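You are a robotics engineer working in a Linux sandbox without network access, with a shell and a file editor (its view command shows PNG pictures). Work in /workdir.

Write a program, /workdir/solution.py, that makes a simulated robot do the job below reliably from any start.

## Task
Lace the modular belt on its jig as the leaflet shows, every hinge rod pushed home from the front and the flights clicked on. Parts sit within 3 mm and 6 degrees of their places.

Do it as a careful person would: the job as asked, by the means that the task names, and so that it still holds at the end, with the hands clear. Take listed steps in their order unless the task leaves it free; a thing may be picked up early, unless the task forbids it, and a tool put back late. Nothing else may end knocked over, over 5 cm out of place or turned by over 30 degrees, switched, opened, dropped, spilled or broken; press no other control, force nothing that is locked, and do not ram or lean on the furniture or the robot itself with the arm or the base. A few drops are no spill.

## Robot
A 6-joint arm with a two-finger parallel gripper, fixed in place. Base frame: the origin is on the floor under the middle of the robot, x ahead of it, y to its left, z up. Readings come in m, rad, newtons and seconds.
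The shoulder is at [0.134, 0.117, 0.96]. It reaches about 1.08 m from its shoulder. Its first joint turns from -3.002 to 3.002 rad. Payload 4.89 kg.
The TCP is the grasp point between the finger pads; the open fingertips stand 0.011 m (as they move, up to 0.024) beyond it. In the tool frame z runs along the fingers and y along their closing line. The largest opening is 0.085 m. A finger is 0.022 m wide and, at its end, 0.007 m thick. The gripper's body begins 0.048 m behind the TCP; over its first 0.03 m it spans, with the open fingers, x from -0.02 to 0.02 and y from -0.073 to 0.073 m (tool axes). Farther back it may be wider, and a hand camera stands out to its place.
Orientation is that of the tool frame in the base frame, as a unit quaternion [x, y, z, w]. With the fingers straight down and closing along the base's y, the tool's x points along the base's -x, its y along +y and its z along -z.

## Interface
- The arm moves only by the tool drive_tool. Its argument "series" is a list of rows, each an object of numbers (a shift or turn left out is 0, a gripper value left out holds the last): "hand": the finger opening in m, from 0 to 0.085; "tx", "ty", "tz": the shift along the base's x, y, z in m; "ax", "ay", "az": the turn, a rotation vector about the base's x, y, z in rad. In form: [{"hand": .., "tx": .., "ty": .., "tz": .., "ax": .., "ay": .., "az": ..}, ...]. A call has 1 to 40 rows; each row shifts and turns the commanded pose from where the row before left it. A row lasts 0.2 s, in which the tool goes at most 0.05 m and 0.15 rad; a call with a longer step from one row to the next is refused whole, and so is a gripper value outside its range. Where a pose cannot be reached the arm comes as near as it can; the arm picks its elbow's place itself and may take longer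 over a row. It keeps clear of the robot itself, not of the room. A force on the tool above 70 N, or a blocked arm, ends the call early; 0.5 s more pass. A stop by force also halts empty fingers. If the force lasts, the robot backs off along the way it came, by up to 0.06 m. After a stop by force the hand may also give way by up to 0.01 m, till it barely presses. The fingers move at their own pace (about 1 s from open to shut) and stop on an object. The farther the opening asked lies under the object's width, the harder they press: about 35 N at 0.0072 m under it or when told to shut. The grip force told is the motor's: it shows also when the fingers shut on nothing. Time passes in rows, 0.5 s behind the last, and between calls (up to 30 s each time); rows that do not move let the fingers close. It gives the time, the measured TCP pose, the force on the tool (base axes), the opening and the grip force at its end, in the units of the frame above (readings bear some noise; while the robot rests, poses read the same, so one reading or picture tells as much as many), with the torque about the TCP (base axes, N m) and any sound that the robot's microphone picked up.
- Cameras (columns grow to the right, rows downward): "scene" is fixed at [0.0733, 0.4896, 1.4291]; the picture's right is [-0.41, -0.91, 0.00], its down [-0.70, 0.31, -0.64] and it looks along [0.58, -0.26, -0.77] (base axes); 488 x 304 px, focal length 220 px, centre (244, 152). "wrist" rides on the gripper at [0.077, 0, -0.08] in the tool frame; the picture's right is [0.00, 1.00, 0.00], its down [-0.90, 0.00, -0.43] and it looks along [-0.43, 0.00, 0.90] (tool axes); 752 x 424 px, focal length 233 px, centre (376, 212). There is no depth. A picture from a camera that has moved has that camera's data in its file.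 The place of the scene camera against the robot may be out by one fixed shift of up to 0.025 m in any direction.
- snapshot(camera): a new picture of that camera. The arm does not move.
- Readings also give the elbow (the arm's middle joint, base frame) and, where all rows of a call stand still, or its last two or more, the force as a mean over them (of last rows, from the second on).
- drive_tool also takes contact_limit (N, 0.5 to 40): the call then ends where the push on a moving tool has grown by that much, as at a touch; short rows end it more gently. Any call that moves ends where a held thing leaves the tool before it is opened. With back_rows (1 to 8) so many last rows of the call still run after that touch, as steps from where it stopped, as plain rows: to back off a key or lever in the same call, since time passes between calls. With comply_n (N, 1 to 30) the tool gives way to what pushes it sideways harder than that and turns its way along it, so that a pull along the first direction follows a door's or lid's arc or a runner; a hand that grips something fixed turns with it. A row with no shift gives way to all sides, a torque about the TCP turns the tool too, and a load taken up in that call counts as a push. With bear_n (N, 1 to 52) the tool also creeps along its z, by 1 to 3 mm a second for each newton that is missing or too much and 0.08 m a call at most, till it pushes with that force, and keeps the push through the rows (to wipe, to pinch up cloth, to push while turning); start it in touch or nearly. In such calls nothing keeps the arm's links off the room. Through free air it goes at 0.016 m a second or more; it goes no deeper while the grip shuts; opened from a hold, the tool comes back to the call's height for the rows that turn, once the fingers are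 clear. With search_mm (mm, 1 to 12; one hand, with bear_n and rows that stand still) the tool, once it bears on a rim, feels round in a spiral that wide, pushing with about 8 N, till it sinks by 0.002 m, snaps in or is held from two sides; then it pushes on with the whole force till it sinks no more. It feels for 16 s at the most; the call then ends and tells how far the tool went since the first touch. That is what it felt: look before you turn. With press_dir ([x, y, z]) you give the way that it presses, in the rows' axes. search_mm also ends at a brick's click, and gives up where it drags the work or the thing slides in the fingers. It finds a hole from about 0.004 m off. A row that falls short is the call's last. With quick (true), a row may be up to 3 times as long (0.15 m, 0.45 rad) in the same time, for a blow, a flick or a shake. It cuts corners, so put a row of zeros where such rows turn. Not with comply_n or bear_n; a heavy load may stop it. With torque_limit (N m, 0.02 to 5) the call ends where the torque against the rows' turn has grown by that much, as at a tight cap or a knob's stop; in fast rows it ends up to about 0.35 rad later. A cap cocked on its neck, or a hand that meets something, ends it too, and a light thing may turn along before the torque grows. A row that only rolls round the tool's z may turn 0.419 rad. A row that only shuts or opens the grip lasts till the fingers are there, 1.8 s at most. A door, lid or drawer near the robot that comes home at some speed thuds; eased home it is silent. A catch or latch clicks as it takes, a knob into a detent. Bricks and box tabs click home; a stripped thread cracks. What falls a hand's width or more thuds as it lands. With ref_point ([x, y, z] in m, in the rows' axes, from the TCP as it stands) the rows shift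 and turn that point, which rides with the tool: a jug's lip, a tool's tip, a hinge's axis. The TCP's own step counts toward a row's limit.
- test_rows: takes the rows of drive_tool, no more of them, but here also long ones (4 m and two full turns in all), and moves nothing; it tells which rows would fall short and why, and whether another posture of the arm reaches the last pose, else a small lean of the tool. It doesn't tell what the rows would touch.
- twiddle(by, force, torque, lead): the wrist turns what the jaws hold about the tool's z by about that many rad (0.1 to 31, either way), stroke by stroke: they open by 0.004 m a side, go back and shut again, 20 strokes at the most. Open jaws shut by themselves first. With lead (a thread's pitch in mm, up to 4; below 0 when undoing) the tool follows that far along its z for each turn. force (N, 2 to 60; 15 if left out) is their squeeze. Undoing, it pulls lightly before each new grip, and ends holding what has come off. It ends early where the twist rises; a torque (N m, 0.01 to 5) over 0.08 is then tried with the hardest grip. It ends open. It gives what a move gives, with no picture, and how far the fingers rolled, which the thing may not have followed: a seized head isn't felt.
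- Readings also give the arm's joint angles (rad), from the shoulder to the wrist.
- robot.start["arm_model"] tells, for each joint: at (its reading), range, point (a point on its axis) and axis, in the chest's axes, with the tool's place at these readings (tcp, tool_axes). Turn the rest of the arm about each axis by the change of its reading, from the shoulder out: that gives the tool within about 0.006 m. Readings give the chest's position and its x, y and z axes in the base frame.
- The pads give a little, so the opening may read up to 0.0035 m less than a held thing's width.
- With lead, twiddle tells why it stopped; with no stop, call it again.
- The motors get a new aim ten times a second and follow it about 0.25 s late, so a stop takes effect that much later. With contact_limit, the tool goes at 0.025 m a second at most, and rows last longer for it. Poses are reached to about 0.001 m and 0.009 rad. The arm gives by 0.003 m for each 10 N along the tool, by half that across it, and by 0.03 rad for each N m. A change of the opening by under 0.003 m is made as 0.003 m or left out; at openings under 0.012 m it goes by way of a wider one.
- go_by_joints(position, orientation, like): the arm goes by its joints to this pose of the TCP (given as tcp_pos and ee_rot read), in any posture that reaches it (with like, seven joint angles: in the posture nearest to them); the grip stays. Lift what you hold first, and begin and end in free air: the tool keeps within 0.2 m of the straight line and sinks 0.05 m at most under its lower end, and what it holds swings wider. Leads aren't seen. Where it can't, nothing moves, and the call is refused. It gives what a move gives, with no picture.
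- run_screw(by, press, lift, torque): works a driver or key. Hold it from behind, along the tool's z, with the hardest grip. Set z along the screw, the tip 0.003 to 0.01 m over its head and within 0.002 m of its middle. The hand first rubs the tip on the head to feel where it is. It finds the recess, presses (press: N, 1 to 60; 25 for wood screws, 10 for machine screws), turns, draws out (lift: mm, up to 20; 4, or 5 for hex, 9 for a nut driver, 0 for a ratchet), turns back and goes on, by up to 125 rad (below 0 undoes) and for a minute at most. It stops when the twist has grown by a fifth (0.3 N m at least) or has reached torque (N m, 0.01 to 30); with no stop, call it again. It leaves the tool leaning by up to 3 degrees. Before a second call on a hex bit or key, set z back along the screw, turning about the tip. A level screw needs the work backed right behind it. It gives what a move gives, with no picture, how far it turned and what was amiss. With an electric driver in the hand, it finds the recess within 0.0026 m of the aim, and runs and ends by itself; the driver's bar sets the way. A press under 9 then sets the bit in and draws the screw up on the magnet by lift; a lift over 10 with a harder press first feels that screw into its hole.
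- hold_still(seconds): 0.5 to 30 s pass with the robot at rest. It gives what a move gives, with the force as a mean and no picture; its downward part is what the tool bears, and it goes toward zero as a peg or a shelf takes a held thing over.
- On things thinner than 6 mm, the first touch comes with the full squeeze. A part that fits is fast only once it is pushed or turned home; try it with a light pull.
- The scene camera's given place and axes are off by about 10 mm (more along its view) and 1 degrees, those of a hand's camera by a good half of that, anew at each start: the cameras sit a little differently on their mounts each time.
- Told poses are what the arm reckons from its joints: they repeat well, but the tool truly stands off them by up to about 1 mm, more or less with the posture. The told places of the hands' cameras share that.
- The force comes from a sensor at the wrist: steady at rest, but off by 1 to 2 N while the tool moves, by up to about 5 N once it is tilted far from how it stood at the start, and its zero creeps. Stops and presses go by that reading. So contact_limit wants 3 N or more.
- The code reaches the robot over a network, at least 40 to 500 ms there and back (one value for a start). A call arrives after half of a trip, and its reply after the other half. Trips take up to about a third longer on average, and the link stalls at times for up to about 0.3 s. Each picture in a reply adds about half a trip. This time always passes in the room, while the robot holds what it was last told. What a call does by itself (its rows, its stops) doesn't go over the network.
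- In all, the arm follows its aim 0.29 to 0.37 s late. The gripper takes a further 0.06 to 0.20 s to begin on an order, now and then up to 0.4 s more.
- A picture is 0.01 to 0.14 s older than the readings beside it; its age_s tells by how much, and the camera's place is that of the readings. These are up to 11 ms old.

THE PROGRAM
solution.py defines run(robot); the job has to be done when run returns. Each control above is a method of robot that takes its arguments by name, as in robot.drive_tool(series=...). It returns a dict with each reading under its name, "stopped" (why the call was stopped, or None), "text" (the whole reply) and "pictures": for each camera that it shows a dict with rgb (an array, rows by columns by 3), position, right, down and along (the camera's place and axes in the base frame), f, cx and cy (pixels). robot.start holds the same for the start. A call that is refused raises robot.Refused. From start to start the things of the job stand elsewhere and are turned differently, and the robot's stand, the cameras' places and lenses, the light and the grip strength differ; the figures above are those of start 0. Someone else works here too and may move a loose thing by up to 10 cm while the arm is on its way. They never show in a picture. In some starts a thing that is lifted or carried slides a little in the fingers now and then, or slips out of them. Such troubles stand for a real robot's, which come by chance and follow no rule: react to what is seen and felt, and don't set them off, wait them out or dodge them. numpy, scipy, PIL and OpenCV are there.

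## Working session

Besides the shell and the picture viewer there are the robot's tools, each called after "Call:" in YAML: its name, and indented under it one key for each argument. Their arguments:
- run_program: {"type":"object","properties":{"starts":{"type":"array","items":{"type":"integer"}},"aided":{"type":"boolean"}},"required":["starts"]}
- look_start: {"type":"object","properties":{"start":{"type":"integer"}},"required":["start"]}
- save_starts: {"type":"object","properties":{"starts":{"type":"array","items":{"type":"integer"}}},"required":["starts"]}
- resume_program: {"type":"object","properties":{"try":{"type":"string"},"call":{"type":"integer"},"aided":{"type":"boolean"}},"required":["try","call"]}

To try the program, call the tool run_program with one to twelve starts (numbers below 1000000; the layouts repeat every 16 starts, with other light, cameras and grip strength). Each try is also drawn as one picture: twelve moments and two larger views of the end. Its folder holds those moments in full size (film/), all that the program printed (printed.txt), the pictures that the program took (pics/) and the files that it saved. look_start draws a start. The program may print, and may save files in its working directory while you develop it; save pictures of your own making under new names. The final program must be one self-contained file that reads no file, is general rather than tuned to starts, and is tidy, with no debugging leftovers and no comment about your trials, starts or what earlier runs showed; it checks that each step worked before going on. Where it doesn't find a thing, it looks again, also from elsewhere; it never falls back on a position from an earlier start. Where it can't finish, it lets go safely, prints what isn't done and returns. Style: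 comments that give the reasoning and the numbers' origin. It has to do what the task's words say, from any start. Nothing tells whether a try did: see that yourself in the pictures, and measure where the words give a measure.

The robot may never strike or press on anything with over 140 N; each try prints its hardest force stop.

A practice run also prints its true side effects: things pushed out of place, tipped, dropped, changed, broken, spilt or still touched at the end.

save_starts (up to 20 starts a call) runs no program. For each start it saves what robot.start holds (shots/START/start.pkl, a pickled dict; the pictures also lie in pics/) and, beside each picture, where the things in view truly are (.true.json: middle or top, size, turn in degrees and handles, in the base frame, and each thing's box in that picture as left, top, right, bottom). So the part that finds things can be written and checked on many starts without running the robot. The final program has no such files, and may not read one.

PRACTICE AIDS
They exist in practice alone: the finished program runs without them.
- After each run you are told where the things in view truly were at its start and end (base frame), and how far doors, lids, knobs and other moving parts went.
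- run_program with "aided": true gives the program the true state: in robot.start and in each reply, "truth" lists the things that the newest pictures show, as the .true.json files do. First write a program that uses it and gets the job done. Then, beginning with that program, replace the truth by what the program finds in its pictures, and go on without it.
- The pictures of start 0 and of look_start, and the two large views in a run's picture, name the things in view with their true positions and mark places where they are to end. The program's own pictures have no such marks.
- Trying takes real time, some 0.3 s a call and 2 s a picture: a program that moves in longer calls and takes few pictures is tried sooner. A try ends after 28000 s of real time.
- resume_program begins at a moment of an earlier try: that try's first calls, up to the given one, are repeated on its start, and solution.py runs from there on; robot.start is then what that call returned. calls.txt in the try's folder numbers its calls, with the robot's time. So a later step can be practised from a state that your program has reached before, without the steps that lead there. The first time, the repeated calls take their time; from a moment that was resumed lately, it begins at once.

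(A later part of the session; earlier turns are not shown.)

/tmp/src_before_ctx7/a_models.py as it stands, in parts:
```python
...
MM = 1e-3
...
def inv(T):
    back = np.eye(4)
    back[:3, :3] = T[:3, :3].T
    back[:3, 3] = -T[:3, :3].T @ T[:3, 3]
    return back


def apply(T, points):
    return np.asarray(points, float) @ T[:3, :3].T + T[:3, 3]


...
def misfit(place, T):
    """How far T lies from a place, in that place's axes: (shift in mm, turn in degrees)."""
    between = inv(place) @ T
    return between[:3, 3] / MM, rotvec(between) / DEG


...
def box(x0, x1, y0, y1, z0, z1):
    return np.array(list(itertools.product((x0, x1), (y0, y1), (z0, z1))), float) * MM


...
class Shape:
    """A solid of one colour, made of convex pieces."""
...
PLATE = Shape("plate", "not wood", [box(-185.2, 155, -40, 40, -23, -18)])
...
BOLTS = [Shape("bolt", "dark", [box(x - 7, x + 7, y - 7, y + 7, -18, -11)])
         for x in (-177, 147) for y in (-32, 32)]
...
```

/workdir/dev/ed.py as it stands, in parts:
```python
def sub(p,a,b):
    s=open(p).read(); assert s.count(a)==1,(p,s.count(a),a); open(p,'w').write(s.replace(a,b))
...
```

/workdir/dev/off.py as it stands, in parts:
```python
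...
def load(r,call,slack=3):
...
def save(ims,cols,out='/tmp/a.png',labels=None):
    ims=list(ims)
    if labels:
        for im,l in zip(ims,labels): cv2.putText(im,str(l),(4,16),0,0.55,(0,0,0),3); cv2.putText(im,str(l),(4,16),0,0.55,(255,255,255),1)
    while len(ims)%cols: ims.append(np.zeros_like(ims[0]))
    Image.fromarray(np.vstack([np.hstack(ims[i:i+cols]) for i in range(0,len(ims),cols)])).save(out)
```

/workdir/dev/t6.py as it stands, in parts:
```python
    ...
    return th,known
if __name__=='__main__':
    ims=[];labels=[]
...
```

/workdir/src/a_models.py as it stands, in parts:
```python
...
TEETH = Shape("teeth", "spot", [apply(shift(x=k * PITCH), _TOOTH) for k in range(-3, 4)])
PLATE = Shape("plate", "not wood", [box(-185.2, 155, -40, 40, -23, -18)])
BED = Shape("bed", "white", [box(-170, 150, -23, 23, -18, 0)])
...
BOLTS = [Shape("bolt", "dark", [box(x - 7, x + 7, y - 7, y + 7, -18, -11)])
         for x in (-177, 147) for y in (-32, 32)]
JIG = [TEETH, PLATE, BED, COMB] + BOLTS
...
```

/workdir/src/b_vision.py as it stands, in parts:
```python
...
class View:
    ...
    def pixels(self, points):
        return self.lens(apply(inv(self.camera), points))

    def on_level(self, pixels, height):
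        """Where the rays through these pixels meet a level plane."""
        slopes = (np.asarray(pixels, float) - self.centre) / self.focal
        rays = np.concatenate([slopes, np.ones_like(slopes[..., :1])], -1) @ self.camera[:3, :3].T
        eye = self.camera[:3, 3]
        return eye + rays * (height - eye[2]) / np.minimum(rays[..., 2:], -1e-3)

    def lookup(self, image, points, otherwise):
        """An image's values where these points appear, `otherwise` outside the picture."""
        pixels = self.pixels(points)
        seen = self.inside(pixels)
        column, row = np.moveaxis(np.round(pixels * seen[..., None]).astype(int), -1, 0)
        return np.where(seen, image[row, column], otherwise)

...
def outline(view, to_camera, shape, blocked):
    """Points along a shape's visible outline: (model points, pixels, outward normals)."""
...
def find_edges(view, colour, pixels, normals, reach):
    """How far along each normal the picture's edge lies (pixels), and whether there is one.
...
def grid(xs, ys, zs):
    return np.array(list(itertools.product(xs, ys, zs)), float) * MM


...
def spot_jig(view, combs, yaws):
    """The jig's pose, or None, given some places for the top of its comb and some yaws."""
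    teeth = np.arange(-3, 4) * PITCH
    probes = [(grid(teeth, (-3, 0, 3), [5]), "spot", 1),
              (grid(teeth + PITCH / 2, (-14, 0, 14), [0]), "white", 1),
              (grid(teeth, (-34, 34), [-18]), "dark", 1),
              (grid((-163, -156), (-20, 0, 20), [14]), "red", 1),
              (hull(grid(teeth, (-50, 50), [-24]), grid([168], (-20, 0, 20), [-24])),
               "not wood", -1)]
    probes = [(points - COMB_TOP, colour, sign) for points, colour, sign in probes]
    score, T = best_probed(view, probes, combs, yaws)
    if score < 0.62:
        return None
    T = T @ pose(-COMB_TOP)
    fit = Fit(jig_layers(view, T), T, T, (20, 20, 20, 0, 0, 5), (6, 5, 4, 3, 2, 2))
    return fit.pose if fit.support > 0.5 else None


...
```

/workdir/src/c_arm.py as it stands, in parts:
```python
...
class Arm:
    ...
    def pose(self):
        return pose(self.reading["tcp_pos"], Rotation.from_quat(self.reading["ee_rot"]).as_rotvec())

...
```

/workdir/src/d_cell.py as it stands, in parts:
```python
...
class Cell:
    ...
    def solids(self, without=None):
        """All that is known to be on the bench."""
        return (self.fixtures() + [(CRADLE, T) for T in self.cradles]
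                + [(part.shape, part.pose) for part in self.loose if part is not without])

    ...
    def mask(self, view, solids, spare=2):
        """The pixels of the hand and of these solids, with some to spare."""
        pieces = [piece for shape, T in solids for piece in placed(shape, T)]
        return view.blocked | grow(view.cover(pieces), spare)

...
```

```bash
cd /workdir && cat src/f_job.py; cat dev/off.py; cat /tmp/q.py; cat dev/ed.py; cat dev/lg.sh; cat build.sh
```

```text
# ------------------------------------------------------------------------------- the job

class Job(Hands):
    """The leaflet's steps. Each leaves the hand empty and clear, or raises Trouble."""

    def approach(self, place, lead):
        """Brings the held part to `lead` (a shift) from its place; gives the tool's goal."""
        self.travel(lead @ place @ inv(self.held.pose))
        self.check_held()
        return place @ inv(self.held.pose)

    def lay_module(self, index):
        """Lowers the held module over its tooth."""
        goal = self.approach(self.place(index), shift(z=32))
        # From 14 mm up, its knuckles run between those of the last module, with a millimetre
        # of play; where they land on them instead, it is felt into the gaps. The aim lies 4 mm
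        # too deep, for the arm gives.
        self.arm.move(raised(goal, 17), 0.5)
        if self.arm.feel(raised(goal, -4), TOUCH, 1) - 4 > 1.8:
            self.arm.search(-UP, 10)
        if self.arm.pose[2, 3] - goal[2, 3] > 2.5 * MM:
            self.arm.move(raised(goal, 32))
            raise Trouble("a module does not go down over its tooth")
        self.let_go(68 * MM)

    def push_rod(self, index):
        """Pushes the held rod through its hinge from the front, till its head meets the belt."""
        inward = self.jig[:3, 1]
        # The rod is 56 mm long, so its point starts 4 mm before the belt.
        back = pose(-60 * MM * inward)
        goal = self.approach(self.place(index), raised(back, 28))
        if self.arm.feel(back @ goal, TOUCH, 4) > 2.5:
            raise Trouble("something lies before the belt")
        self.arm.move(back @ goal, 0.5)
        # Sideways the arm gives by 5 mm under the full push, so the aim lies beyond home.
        short = self.arm.feel(pose(8 * MM * inward) @ goal, PRESS, 2) - 8
        if short > 3:
            self.arm.move(back @ goal)
            raise Trouble("a rod does not go through its hinge")
        self.let_go(22 * MM)

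    def click_flight(self, index):
        """Presses the held flight onto its module's studs, till it is heard to snap."""
        # A flight is the same either way round.
        place = min((self.place(index), self.place(index) @ turn(z=180)),
                    key=lambda T: abs(Posture(T @ inv(self.held.pose)).roll))
        goal = self.approach(place, shift(z=25))
        snaps = self.arm.snaps
        # The studs' chamfers catch a flight that is 1 mm off. The belt's play on its teeth and
        # the arm's dead band can add up to more, so each further press is set that much aside.
        # A press begins over the 5.4 mm studs and aims deeper than the 10.5 mm that the arm gives.
        for aside in ((0, 0), (0, -1), (0, 1), (-1, 0), (1, 0)):
            aim = place @ shift(*aside) @ inv(place) @ goal
            self.arm.move(raised(aim, 9), 0.5)
            self.arm.feel(raised(aim, -14), PRESS, 1)
            if self.arm.snaps > snaps:
                return self.let_go(64 * MM)
        self.arm.move(raised(goal, 25))
        raise Trouble("a flight does not click on")

    def press_home(self, index, out):
        """Pushes a rod or flight that stands `out` mm off its place with the shut fingertips."""
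        if BELT[index][0] is ROD:
            # The fingers' narrow edge, 11 mm from the TCP, meets the end of the head.
            way, face = self.jig[:3, 1], shift(y=-12.8 - 11, z=-7)
        else:
            way, face = -UP, shift(z=37)
        home = self.place(index) @ face @ turn(z=90) @ pinch(0, 0, 0, 0)
        ready = pose(-(out + 6) * MM * way) @ home
        self.arm.grip(0)
        self.travel(raised(ready, 25))
        if self.arm.feel(ready, TOUCH, 4) > 2.5:
            raise Trouble("something lies in the fingers' way")
        short = self.arm.feel(pose(10 * MM * way) @ home, PRESS, 1.5) - 10
        self.arm.move(ready)
        self.arm.move(raised(ready, 70))
        self.arm.grip(WIDE)
        if short > 2:
            raise Trouble(f"a {BELT[index][0].name} does not go home")

    def nearly_home(self, part, index):
        """How far (mm) a loose part stands off this place, if a push will do; else None."""
        shape, place = BELT[index][0], self.place(index)
        off, _ = misfit(place, part.pose)
        out, most = (-off[1], 50) if shape is ROD else (off[2], 7 if shape is FLIGHT else 2)
        slid = place @ (shift(y=-out) if shape is ROD else shift(z=out))
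        same_way_up = shape is ROD or part.pose[2, 2] > 0
        if (part.shape is shape and same_way_up and -2 < out < most
                and look_alike(shape, slid, part.pose, 3)):
            return max(out, 0)
        return None

    def fetch(self, index):
        """Gets a part for this place into the fingers, held so that it can be set."""
        shape, place = BELT[index][0], self.place(index)[:3, 3]
        # An awkward part takes up to four moves: out of its corner, over, upright, to the belt.
        for _ in range(8):
            parts = [part for part in self.loose if part.shape is shape]
            if not parts:
                raise Trouble(f"no {shape.name} is to be seen")
            parts.sort(key=lambda part: (not part.studied,
                                         not self.direct_grasp(part, self.obstacles(part)),
                                         np.linalg.norm(part.middle - place)))
            part = first_found(part for part in parts if self.plan_grasp(part)[0])
            if part is None:
                self.make_room(parts[0])
            elif self.pick(part):
                return
            else:
                self.put_down()
        raise Trouble(f"a {shape.name} cannot be got the right way into the fingers")

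    def clear_jig(self):
        """Takes away what has fallen on the jig, against the belt or where the hand must work."""
        for part, index in itertools.product(list(self.loose), range(7)):
            if index not in self.belt and self.nearly_home(part, index) is not None:
                self.loose.remove(part)
                self.belt.add(index)
        # A module that is out of its place has to be free of its rods before it is laid anew.
        for index in sorted(self.belt):
            if BELT[index][0] is ROD and not {index - 7, index - 6} <= self.belt:
                self.belt.remove(index)
                self.loose.append(Part(ROD, self.place(index), studied=True))
                self.move_away(self.loose[-1])
        room, belt = Obstacles(0, [(WORKROOM, self.jig)]), Obstacles(0, self.laid())
        for part in list(self.loose):
            body = part_balls(part.shape, part.pose)
            cradled = part.shape is ROD and not part.studied
            if (part in self.loose and not cradled
                    and (room.gap(body) < 0 or part.studied and belt.gap(body) < 15)
                    and all(self.nearly_home(part, index) is None for index in range(len(BELT)))):
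                self.move_away(part)

    def fit_part(self, index):
        """Sets one entry of BELT and looks whether it is in its place."""
        shape = BELT[index][0]
        # A part that slipped out just over its place may have all but fallen into it.
        for part in self.loose:
            out = self.nearly_home(part, index)
            if out is not None:
                part.quality = 0
                self.press_home(index, out)
                self.loose.remove(part)
                self.belt.add(index)
                return
        self.alarms[index] = 0
        self.fetch(index)
        {ROD: self.push_rod, FLIGHT: self.click_flight}.get(shape, self.lay_module)(index)
        if self.seated(self.look(), index) is None:
            self.loose.append(Part(shape, self.place(index), 0))
            raise Trouble(f"a {shape.name} is not seen in its place")
        self.belt.add(index)

    def check_belt(self):
        """Looks the belt over; pushes back a rod that has crept out, and notes what is amiss."""
        if not self.belt:
            return
        self.arm.grip(WIDE)
        views = list(self.views(self.station(x, -5, 95, tilt=10) for x in (-65, 65)))
        amiss = [index for index in range(7)
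                 if index in self.belt and any(self.sticks_up(view, index) for view in views)]
        # A flight hides its module; it would not sit in its own place if that did not.
        covered = {2 * (index - 13) + 1 for index in (13, 14, 15) if index in self.belt
                   or any(self.nearly_home(part, index) is not None for part in self.loose)}
        for index in sorted(self.belt - covered - set(amiss)):
            nearest = sorted(views, key=lambda view: np.linalg.norm(
                view.camera[:3, 3] - self.place(index)[:3, 3]))
            off = first_found(self.seated(view, index) for view in nearest)
            if off is None:
                amiss.append(index)
            elif BELT[index][0] is ROD and off[1] < -1.5:  # half of the 3 mm allowed
                self.press_home(index, -off[1])
        # An alarm that two studies from three sides have refuted is down to the light.
        amiss = [index for index in amiss if self.alarms[index] < 2]
        for index in amiss:
            self.alarms[index] += 1
            self.belt.remove(index)
            self.loose.append(Part(BELT[index][0], self.place(index), 0))
        if amiss:
            raise Trouble(f"a {BELT[amiss[0]][0].name} has come out of its place")

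    def lace(self):
        """Does what is left of the leaflet's three steps, and checks the belt after each."""
        self.clear_jig()
        self.check_belt()
        for index in range(len(BELT)):
            if index not in self.belt:
                self.fit_part(index)
                if index in (6, 12, 15):
                    self.check_belt()

    def withdraw(self):
        """Ends with the hand empty, open and well above the bench."""
        try:
            self.free_hand()
        except Trouble:
            if self.held:
                # No free spot can be reached: the part is lowered till it touches something.
                self.arm.feel(raised(self.arm.pose, -250), TOUCH, 4)
                self.let_go(min(WIDE, self.arm.width + PLAY))
        if self.jig is not None:
            self.travel(self.station(0, -100, 180)[0])


def run(robot):
    """Laces the belt, draws the arm back and prints how far the job got."""
    job = Job(robot)
    problem = None
    # Each round takes up the work where the last one's trouble left it. A round that set no
    # new part is a failure; after five such in a row, looking again is not going to help.
    # A picture on which a fit breaks down is a reason to look again like any other.
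    troubles = Trouble, robot.Refused, ValueError, IndexError, cv2.error
    failures = most = 0
    while failures < 5:
        try:
            if job.ground:
                job.free_hand()
                job.restock()
            else:
                job.survey()
                job.take_stock()
            job.lace()
            problem = None
            break
        except troubles as trouble:
            problem = trouble
            print(f"Looking again: {trouble}.")
            failures = 1 if len(job.belt) > most else failures + 1
            most = max(most, len(job.belt))
    try:
        job.withdraw()
    except troubles as trouble:
        print(f"The arm could not be drawn back: {trouble}.")
    if problem is None:
        print("Done: seven modules are laid, six rods are home and three flights are clicked on.")
    else:
        lacking = [f"{job.missing(shape)} x {shape.name}" for shape in RESTS if job.missing(shape)]
        print(f"Not done: {problem}. Not in place: {', '.join(lacking) or 'a last check'}.")
# offline access to a run's pictures with the program's state
import sys,glob,os,pickle; sys.path.insert(0,'/workdir/dev')
from util import pk,json,Image,cam
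exec(''.join(open(f).read() for f in sorted(glob.glob('/workdir/src/[a-z]_*.py'))))
np.set_printoptions(suppress=True,linewidth=200,precision=2)
SHAPES={s.name:s for s in RESTS}
NAMES = {'plain belt module': PLAIN, 'studded belt module': STUDDED, 'hinge rod': ROD, 'belt flight': FLIGHT}
class FakeArm:
    pass
def rundir(r): return r if isinstance(r,str) else glob.glob(f'/workdir/runs/{r:03d}_*')[0]
def load(r,call,slack=3):
    r=rundir(r); d=pk(f'{r}/s{call:03d}.pkl')
    fs=sorted(f for f in glob.glob(f'{r}/pics/*_wrist.png'))
    best=min(fs,key=lambda f:(round(float(np.linalg.norm(np.array(json.load(open(f[:-4]+'.json'))['position'])-d['pic']['position'])),4),abs(int(os.path.basename(f).split('_')[0])-d['n'])))
    pic=dict(d['pic']); pic['rgb']=np.array(Image.open(best).convert('RGB'))
    job=Job.__new__(Job); job.__dict__.update(d['state'])
    job.loose=[Part(SHAPES[n],*r) for n,*r in d['state']['loose']]; job.shunned=d['state'].get('shunned',[]); job.studies=0
    h=d['state']['held']; job.held=h and Part(SHAPES[h[0]],*h[1:])
    job.arm=FakeArm(); job.arm.pose=d['tool']; job.arm.width=d['width']
    v=View(pic,job.mount); v.blocked=grow(v.cover([apply(d['tool'],p) for p in hand_pieces(d['width'])]),slack)
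    v.raw=pic['rgb']; v.truth=d['truth']; v.file=best
    job.look=lambda *a:v
    return job,v
def draw(v,items=(),box=None,k=3,mask=None,edges=True):
    box=box or (0,0,752,424)
    im=v.raw.copy()
    if mask is not None: im[mask>0]=(im[mask>0]*0.7+[60,0,60]).astype(np.uint8)
    im=cv2.resize(im[box[1]:box[3],box[0]:box[2]],None,fx=k,fy=k,interpolation=cv2.INTER_CUBIC)
    for shape,T in items:
        pts,px,n=outline(v,inv(v.camera)@T,shape,v.blocked if mask is None else mask)
        if not len(px): continue
        off,good=find_edges(v,shape.colour,px,n,2)
        for p,o,g,nn in zip(px,off,good,n):
            q=((p+0.5-box[:2])*k-0.5).round().astype(int); cv2.circle(im,tuple(int(a) for a in q),1,(0,255,0) if g and abs(o)<0.8 else (255,255,0) if g else (255,0,0),-1)
    return im[::-1,::-1].copy()
def save(ims,cols,out='/tmp/a.png',labels=None):
    ims=list(ims)
    if labels:
        for im,l in zip(ims,labels): cv2.putText(im,str(l),(4,16),0,0.55,(0,0,0),3); cv2.putText(im,str(l),(4,16),0,0.55,(255,255,255),1)
    while len(ims)%cols: ims.append(np.zeros_like(ims[0]))
    Image.fromarray(np.vstack([np.hstack(ims[i:i+cols]) for i in range(0,len(ims),cols)])).save(out)
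import sys; sys.path.insert(0,'/workdir/dev')
from off import *
import glob
ims=[];labs=[]
def snaps(r): return sorted(int(f[-7:-4]) for f in glob.glob(r+'/s[0-9][0-9][0-9].pkl'))
def wire(v,items,box,k):
    im=cv2.resize(v.raw[box[1]:box[3],box[0]:box[2]],None,fx=k,fy=k,interpolation=cv2.INTER_CUBIC)
    for sh,T,col in items:
        for p in sh.pieces:
            px=(v.pixels(apply(T,p))+0.5-box[:2])*k-0.5
            for i in range(8):
                for b in (1,2,4):
                    if not i&b: cv2.line(im,tuple(px[i].round().astype(int)),tuple(px[i|b].round().astype(int)),col,1,cv2.LINE_AA)
    return im[::-1,::-1].copy()
for r,cs in (('029_start54',[237,241]),('026_start109',[172]),('026_start104',[290])):
    r='/workdir/runs/'+r
    for c in cs:
        c=max(k for k in snaps(r) if k<=c)
        job,v=load(r,c); ims.append(wire(v,[(PLATE,job.jig,(255,0,0)),(BED,job.jig,(0,255,255))]+[(b,job.jig,(255,255,0)) for b in BOLTS[2:]]+[(CRADLE,T,(0,255,0)) for T in job.cradles],(226,60,526,270),2)); labs.append(f'{r[-3:]} {c}')
save(ims,2,labels=labs)
def sub(p,a,b):
    s=open(p).read(); assert s.count(a)==1,(p,s.count(a),a); open(p,'w').write(s.replace(a,b))
def cut(p,a,b,new):
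    s=open(p).read(); assert s.count(a)==1,(p,a); i=s.index(a); j=s.index(b,i+1) if b else len(s); open(p,'w').write(s[:i]+new+s[j:])
A,B,C,D,E,F=['/workdir/src/'+f for f in ('a_models.py','b_vision.py','c_arm.py','d_cell.py','e_hands.py','f_job.py')]
H='/workdir/dev/hook.py'
#!/bin/sh
# dev/lg.sh RUN START FROM TO [all]: the log between two calls; without "all" no drive/snap lines
awk -v a=$3 -v b=$4 -v all="$5" '{ n=$0; sub(/^\[/,"",n); sub(/\].*/,"",n); n=n+0; if (n>=a && n<=b && (all!="" || ($0 !~ /drive[0-9]/ && $0 !~ /snap$/))) print }' /workdir/runs/$1_start$2/log.txt | sed 's/  */ /g' | cut -c1-220
#!/bin/sh
# ./build.sh         final program
# ./build.sh X ...   practice program with dev/hook.py and dev/X.py appended
cd /workdir
cat src/[a-z]_*.py > solution.py
if [ -n "$1" ]; then cat dev/hook.py >> solution.py; for f in "$@"; do [ "$f" = hook ] || cat dev/$f.py >> solution.py; done; fi
python3 -m py_compile solution.py && wc -l solution.py
```

```bash
cd /workdir && cat > /tmp/r.py <<'E'
import sys; sys.path.insert(0,'/workdir/dev')
from off import *
def snaps(r): return sorted(int(f[-7:-4]) for f in glob.glob(r+'/s[0-9][0-9][0-9].pkl'))
def rect(v,jig,z,x0,x1,y0,y1,k=4):
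    xs=np.arange(x0,x1,1/k); ys=np.arange(y1,y0,-1/k)
    X,Y=np.meshgrid(xs,ys); P=np.stack([X,Y,np.full_like(X,z)],-1)*MM
    px=v.pixels(apply(jig,P)).astype(np.float32)
    im=cv2.remap(v.raw,px[...,0],px[...,1],cv2.INTER_CUBIC)
    for x in range(int(np.ceil(x0/10))*10,int(x1),10):
        c=int((x-x0)*k); cv2.line(im,(c,0),(c,8),(255,0,0),1); cv2.line(im,(c,im.shape[0]-8),(c,im.shape[0]),(255,0,0),1)
        if x%20==0: cv2.putText(im,str(x),(c-14,22),0,0.4,(255,0,0),1)
    for y in range(int(np.ceil(y0/10))*10,int(y1),10):
        c=int((y1-y)*k); cv2.line(im,(0,c),(8,c),(255,0,0),1); cv2.putText(im,str(y),(10,c+4),0,0.35,(255,0,0),1)
    return im
if __name__=='__main__':
  ims=[];labs=[]
  for r in ('026_start104','028_start115','028_start120'):
    r='/workdir/runs/'+r
    S=snaps(r)
    L=[(c,)+load(r,c) for c in S if c>22][:40]
    for sgn in (-1,1):
        best=min(L,key=lambda t:np.linalg.norm(t[2].camera[:3,3]-apply(t[1].jig,np.array([sgn*165,0,120])*MM))+ (t[2].lookup(t[2].blocked,apply(t[1].jig,grid([sgn*150,sgn*180],(-40,0,40),[-18])),1).mean()))
        c,job,v=best
        ims.append(rect(v,job.jig,-18,*((-215,-95) if sgn<0 else (95,215)),-60,60)); labs.append(f'{r[-3:]} {c} {misfit(job.jig,v.camera)[0].round()}')
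  save([ims[i] for i in (0,2,4,1,3,5)],3,labels=[labs[i] for i in (0,2,4,1,3,5)])
E
python3 /tmp/r.py
```

```text
(no output)
```

View /tmp/a.png

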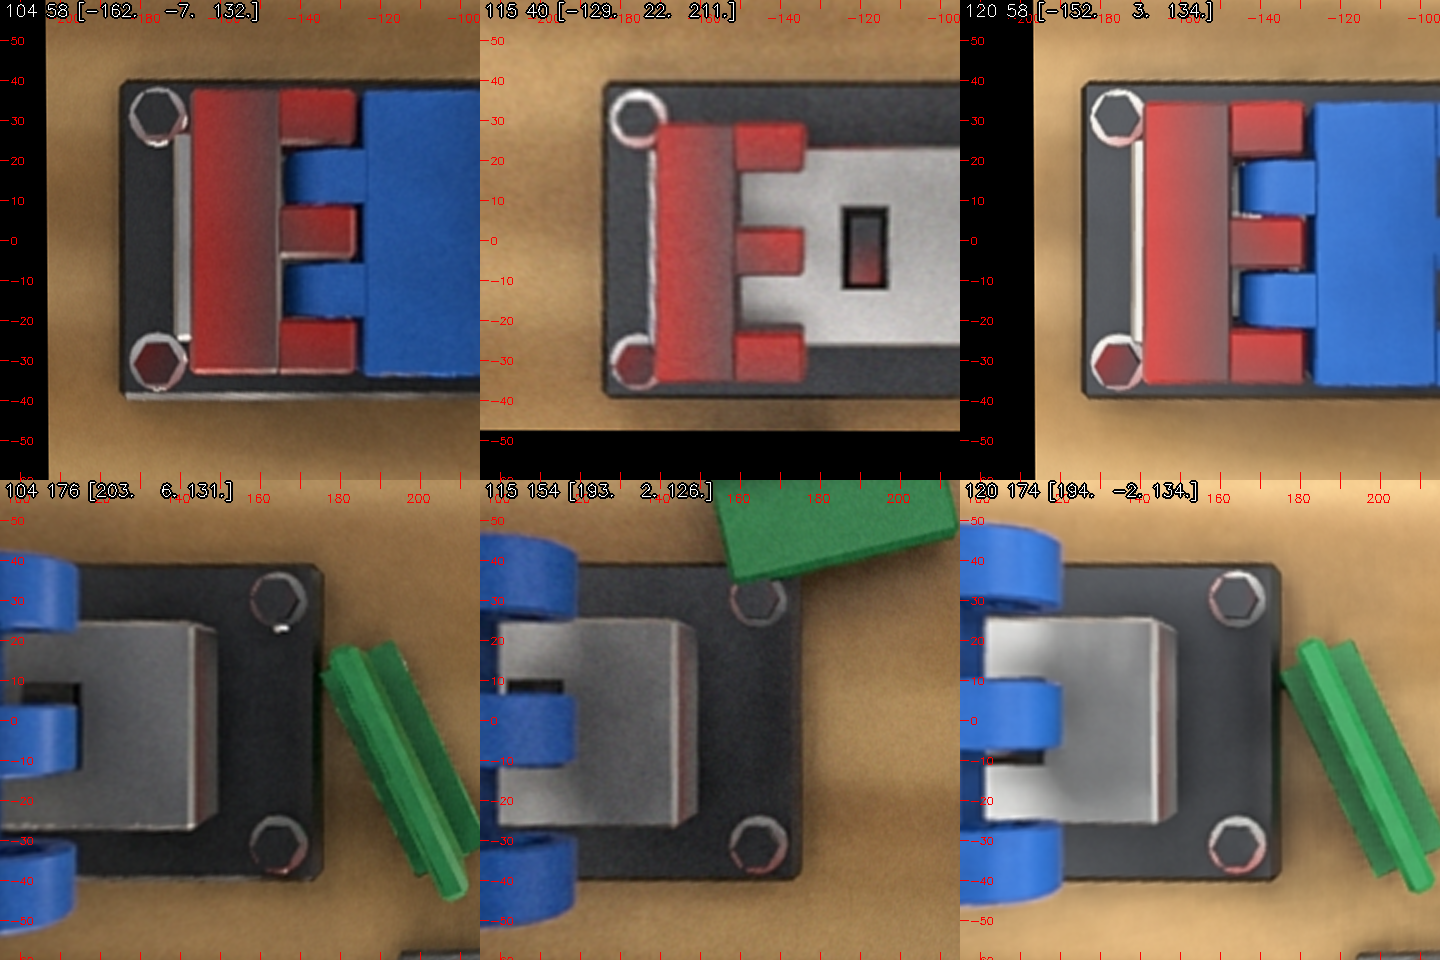

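```bash
cd /workdir && cat > /tmp/r2.py <<'E'
import sys; sys.path.insert(0,'/workdir/dev')
from off import *
def snaps(r): return sorted(int(f[-7:-4]) for f in glob.glob(r+'/s[0-9][0-9][0-9].pkl'))
P=Shape("plate", "not wood", [box(-185.2, 175, -40, 40, -23, -18)])
for r in sorted(glob.glob('/workdir/runs/028_*')):
    S=snaps(r); out={'-x':[],'+x':[],'-y':[],'+y':[]}
    for c in [c for c in S if c>22][:45]:
        job,v=load(r,c)
        if v.camera[2,3]-job.jig[2,3]>0.24: continue
        hid=job.mask(v,[(s,T) for s,T in job.solids() if s is not PLATE and s not in BOLTS]+([(job.held.shape,job.arm.pose@job.held.pose)] if job.held else []),3)
        pts,px,n=outline(v,inv(v.camera)@job.jig,P,hid)
        if not len(pts): continue
        off,good=find_edges(v,'not wood',px,n,3)
        w=v.on_level(px+n*off[:,None],0)  # dummy
        for p,q,o,g,nn in zip(pts,px,off,good,n):
            if not g: continue
            z=apply(job.jig,p)[2]; a=apply(inv(job.jig),v.on_level(q+nn*o,z))/MM
            if p[0]>0.1749 and abs(p[1])<0.036: out['+x'].append(a[0])
            elif p[0]<-0.185 and abs(p[1])<0.036: out['-x'].append(a[0])
            elif p[1]>0.0399: out['+y'].append(a[1])
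            elif p[1]<-0.0399: out['-y'].append(a[1])
    print(r[-3:],{k:(round(float(np.median(x)),2),len(x)) if x else None for k,x in out.items()})
E
python3 /tmp/r2.py; cat dev/t2.py; cat dev/x6.py; cat dev/x7.py
```

```text
112 {'-x': (-184.79, 129), '+x': (174.81, 296), '-y': (-39.38, 1878), '+y': (39.88, 1120)}
113 {'-x': (-184.92, 281), '+x': (175.06, 265), '-y': (-39.78, 2325), '+y': (39.74, 1841)}
114 {'-x': (-184.75, 180), '+x': (174.57, 219), '-y': (-39.67, 1754), '+y': (39.86, 1723)}
115 {'-x': (-184.59, 115), '+x': (174.93, 211), '-y': (-39.62, 1793), '+y': (39.81, 1174)}
116 {'-x': (-184.8, 311), '+x': (174.92, 227), '-y': (-39.7, 1852), '+y': (39.7, 1795)}
117 {'-x': (-184.69, 183), '+x': (174.92, 265), '-y': (-39.6, 2374), '+y': (39.91, 1188)}
118 {'-x': (-184.77, 220), '+x': (174.57, 263), '-y': (-39.73, 1659), '+y': (39.72, 1536)}
119 {'-x': (-184.93, 156), '+x': (174.94, 253), '-y': (-39.57, 2556), '+y': (39.96, 1108)}
120 {'-x': (-184.85, 237), '+x': (174.75, 141), '-y': (-39.67, 1970), '+y': (39.81, 1238)}
121 {'-x': (-185.08, 150), '+x': (174.99, 216), '-y': (-39.67, 2461), '+y': (39.82, 1114)}
122 {'-x': (-184.62, 97), '+x': (174.96, 320), '-y': (-39.56, 2451), '+y': (39.9, 1343)}
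123 {'-x': (-184.73, 138), '+x': (174.77, 208), '-y': (-39.39, 1923), '+y': (39.73, 1098)}
# offline: can every part of every layout be planned for?
exec(open('/workdir/dev/off.py').read())
import time
JIGS={0:(0.510,0.438),1:(.363,.506),2:(.511,.569),4:(.468,.397),5:(.51,.514),6:(.429,.512),7:(.469,.619),8:(.431,.587),9:(.29,.502),10:(.44,.577),12:(.435,.51),13:(.473,.467),14:(.436,.44),15:(.507,.444)}
for s,j in JIGS.items():
    job=Job.__new__(Job); job.jig=pose([*j,0.764])@turn(z=-45); job.leaflet=job.jig@shift(20,255,-24)@SHEET_LEAN
    job.belt=set(); job.cradles=[]; job.loose=[]; job.held=None; job.shunned=[]
    th=[]
    for c in ('scene','wrist'):
        for t in json.load(open(f'/workdir/shots/{s}/pics/000_{c}.true.json'))['things']:
            if t['name'] in NAMES and not any(o['name']==t['name'] and o['centre']==t['centre'] for o in th): th.append(t)
    for t in th:
        sh=NAMES[t['name']]; rest=CRADLED_ROD if sh is ROD else RESTS[sh][t['tilt']>20]
        job.loose.append(Part(sh,pose([*t['centre'][:2],0.74])@turn(z=t['yaw'])@rest))
    job.cradles=[p.pose for p in job.loose if p.shape is ROD]
    job.ground=[*apply(job.jig,PLATE.corners),*apply(job.leaflet,grid((-212,212),[0],[0]))]+[p.middle for p in job.loose]
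    out=[]; t0=time.time()
    for i,(sh,_) in enumerate(BELT):
        for k in range(4):
            parts=[p for p in job.loose if p.shape is sh]
            if not parts: break
            part=min(parts,key=lambda part:(not job.direct_grasp(part,job.obstacles(part)),np.linalg.norm(part.middle-job.place(i)[:3,3])))
            g,d=job.plan_grasp(part)
            if g is None: out.append(f'{i}:FAIL r={np.hypot(*(part.middle-SHOULDER)[:2]):.3f}'); job.loose.remove(part); break
            job.loose.remove(part); held=Part(sh,inv(g.tool)@part.pose)
            tilt=np.arcsin(g.tool[2,0])/DEG
            if d:
                if g.opening<0.07 and sh is not ROD or g.tool[2,3]>0.766 and sh is not ROD: out.append(f'{i}:o{g.opening*1e3:.0f}z{(g.tool[2,3]-.74)*1e3:.0f}')
                break
            _,tool,end=job.plan_landing(part,[g],12); end=end.pose
            out.append(f'{i}:[r{np.hypot(*(part.middle-SHOULDER)[:2]):.2f} t{-tilt:.0f} w{g.width*1e3:.0f} ->t{-np.arcsin(tool[2,0])/DEG:.0f} up{end[2,2]:.0f} {(apply(inv(job.jig),end[:3,3])[:2]*1e3).round()}]')
            job.loose.append(Part(sh,end))
        job.belt.add(i)
    print(s,f'{time.time()-t0:.1f}s',' '.join(out),flush=True)

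# practice only: lets go of some parts near the jig, to exercise the recovery
DROP = dict(dice=None, done=set(), share=0.3)
_approach = Job.approach
def _dropping(self, place, lead):
    if DROP['dice'] is None:
        DROP['dice'] = np.random.default_rng(int(self.robot.start['pictures']['wrist']['rgb'].sum()) % 100000)
    dice, key = DROP['dice'], len(self.belt)
    if key not in DROP['done']:
        DROP['done'].add(key)
        if dice.random() < DROP['share']:
            goal = lead @ place @ inv(self.held.pose)
            legs = self.route([goal])
            poses = [T for leg in legs for T in leg]
            far = dice.choice([0.0, 0.02, 0.04, 0.07, 0.11, 0.3])
            k = next(i for i, T in enumerate(poses) if np.hypot(*(T - goal)[:2, 3]) <= far + 1e-6)
            self.arm.follow([poses[:k + 1]])
            say('INJECT drop of', self.held.shape.name, 'at', jrel(self.arm.pose @ self.held.pose))
            self.arm.holds = 0
            step = np.clip(goal[:3, 3] - self.arm.pose[:3, 3], -0.012, 0.012) * [1, 1, 0] * dice.random()
            w = self.arm.width
            self.arm.drive([dict(tx=step[0], ty=step[1], hand=w + 0.008)] + [dict(tx=step[0], ty=step[1])] * 2 + Arm.REST)
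            self.arm.grip(max(0, w - 0.009))
            raise Trouble("a part was let go for practice")
    return _approach(self, place, lead)
Job.approach = _dropping

# practice only: takes up an earlier try's state
_init2 = Job.__init__
def _resumed(self, robot):
    _init2(self, robot)
    restore(self, pickle.load(open(open('/workdir/dev/resume.txt').read().strip(), 'rb'))['state'])
Job.__init__ = _resumed
```

```bash
cd /workdir && python3 dev/t2.py > /tmp/t2_before.txt; python3 - <<'E'
import sys; sys.path.insert(0,'dev')
from ed import *
sub(A,'box(-185.2, 155, -40, 40, -23, -18)','box(-185, 175, -40, 40, -23, -18)')
sub(A,'for x in (-177, 147) for y in (-32, 32)]','for x in (-176, 165) for y in (-31, 31)]')
sub(B,'grid([168], (-20, 0, 20), [-24])','grid([187], (-20, 0, 20), [-24])')
E
python3 dev/t2.py > /tmp/t2_after.txt; cat /tmp/t2_before.txt; echo; cat /tmp/t2_after.txt
```

```text
0 5.4s 2:o72z28 6:[r0.92 t13 w56 ->t13 up1 [-320.  180.]] 15:[r0.78 t0 w56 ->t0 up-0 [142. 140.]] 15:[r0.79 t40 w56 ->t-64 up1 [160. 140.]]
1 0.3s 
2 0.6s 4:FAIL r=1.025 6:[r1.01 t25 w56 ->t25 up1 [-360.   60.]]
4 1.0s 5:[r0.52 t0 w54 ->t0 up1 [-240.  -60.]] 6:FAIL r=0.939
5 1.3s 15:[r0.92 t13 w56 ->t13 up1 [320. 140.]]
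6 5.2s 15:[r0.81 t0 w56 ->t0 up-0 [182. 180.]] 15:[r0.81 t40 w56 ->t-64 up1 [200. 180.]]
7 6.6s 5:[r0.77 t0 w54 ->t0 up1 [-240.  -60.]] 6:[r0.94 t13 w56 ->t13 up1 [-400.  -20.]] 15:[r0.79 t0 w56 ->t0 up-0 [222.  60.]] 15:[r0.79 t40 w56 ->t-64 up1 [240.  60.]]
8 0.9s 5:FAIL r=1.013 6:[r0.94 t13 w56 ->t13 up1 [-280.  100.]]
9 3.5s 1:o72z28 15:[r0.69 t40 w56 ->t-64 up1 [280. 180.]]
10 1.6s 5:[r0.95 t13 w56 ->t13 up1 [-320.  100.]] 6:[r0.92 t13 w56 ->t13 up1 [-440.  -20.]] 15:[r0.76 t-13 w56 ->t-13 up1 [120. 140.]]
12 1.0s 5:[r0.93 t13 w56 ->t13 up1 [-240.  180.]]
13 0.7s 0:o72z28 6:FAIL r=0.946
14 0.7s 
15 6.1s 15:[r0.71 t-13 w56 ->t-13 up-0 [ 22. 140.]] 15:[r0.77 t40 w56 ->t-64 up1 [ 40. 140.]]

0 5.6s 2:o72z28 6:[r0.92 t13 w56 ->t13 up1 [-320.  180.]] 15:[r0.78 t0 w56 ->t0 up-0 [142. 140.]] 15:[r0.79 t40 w56 ->t-64 up1 [160. 140.]]
1 0.3s 
2 0.5s 4:FAIL r=1.025 6:[r1.01 t25 w56 ->t25 up1 [-360.   60.]]
4 1.0s 5:[r0.52 t0 w54 ->t0 up1 [-240.  -60.]] 6:FAIL r=0.939
5 1.4s 15:[r0.92 t13 w56 ->t13 up1 [320. 140.]]
6 5.2s 15:[r0.81 t0 w56 ->t0 up-0 [182. 180.]] 15:[r0.81 t40 w56 ->t-64 up1 [200. 180.]]
7 6.4s 5:[r0.77 t0 w54 ->t0 up1 [-240.  -60.]] 6:[r0.94 t13 w56 ->t13 up1 [-400.  -20.]] 15:[r0.79 t0 w56 ->t0 up-0 [222.  60.]] 15:[r0.79 t40 w56 ->t-64 up1 [240.  60.]]
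8 0.9s 5:FAIL r=1.013 6:[r0.94 t13 w56 ->t13 up1 [-280.  100.]]
9 3.3s 1:o72z28 15:[r0.69 t40 w56 ->t-64 up1 [280. 180.]]
10 1.2s 5:[r0.95 t13 w56 ->t13 up1 [-320.  100.]] 6:[r0.92 t13 w56 ->t13 up1 [-440.  -20.]] 13:o63z28
12 0.9s 5:[r0.93 t13 w56 ->t13 up1 [-240.  180.]]
13 0.7s 0:o72z28 6:FAIL r=0.946
14 0.7s 
15 6.2s 15:[r0.71 t-13 w56 ->t-13 up-0 [ 22. 140.]] 15:[r0.77 t40 w56 ->t-64 up1 [ 40. 140.]]
```

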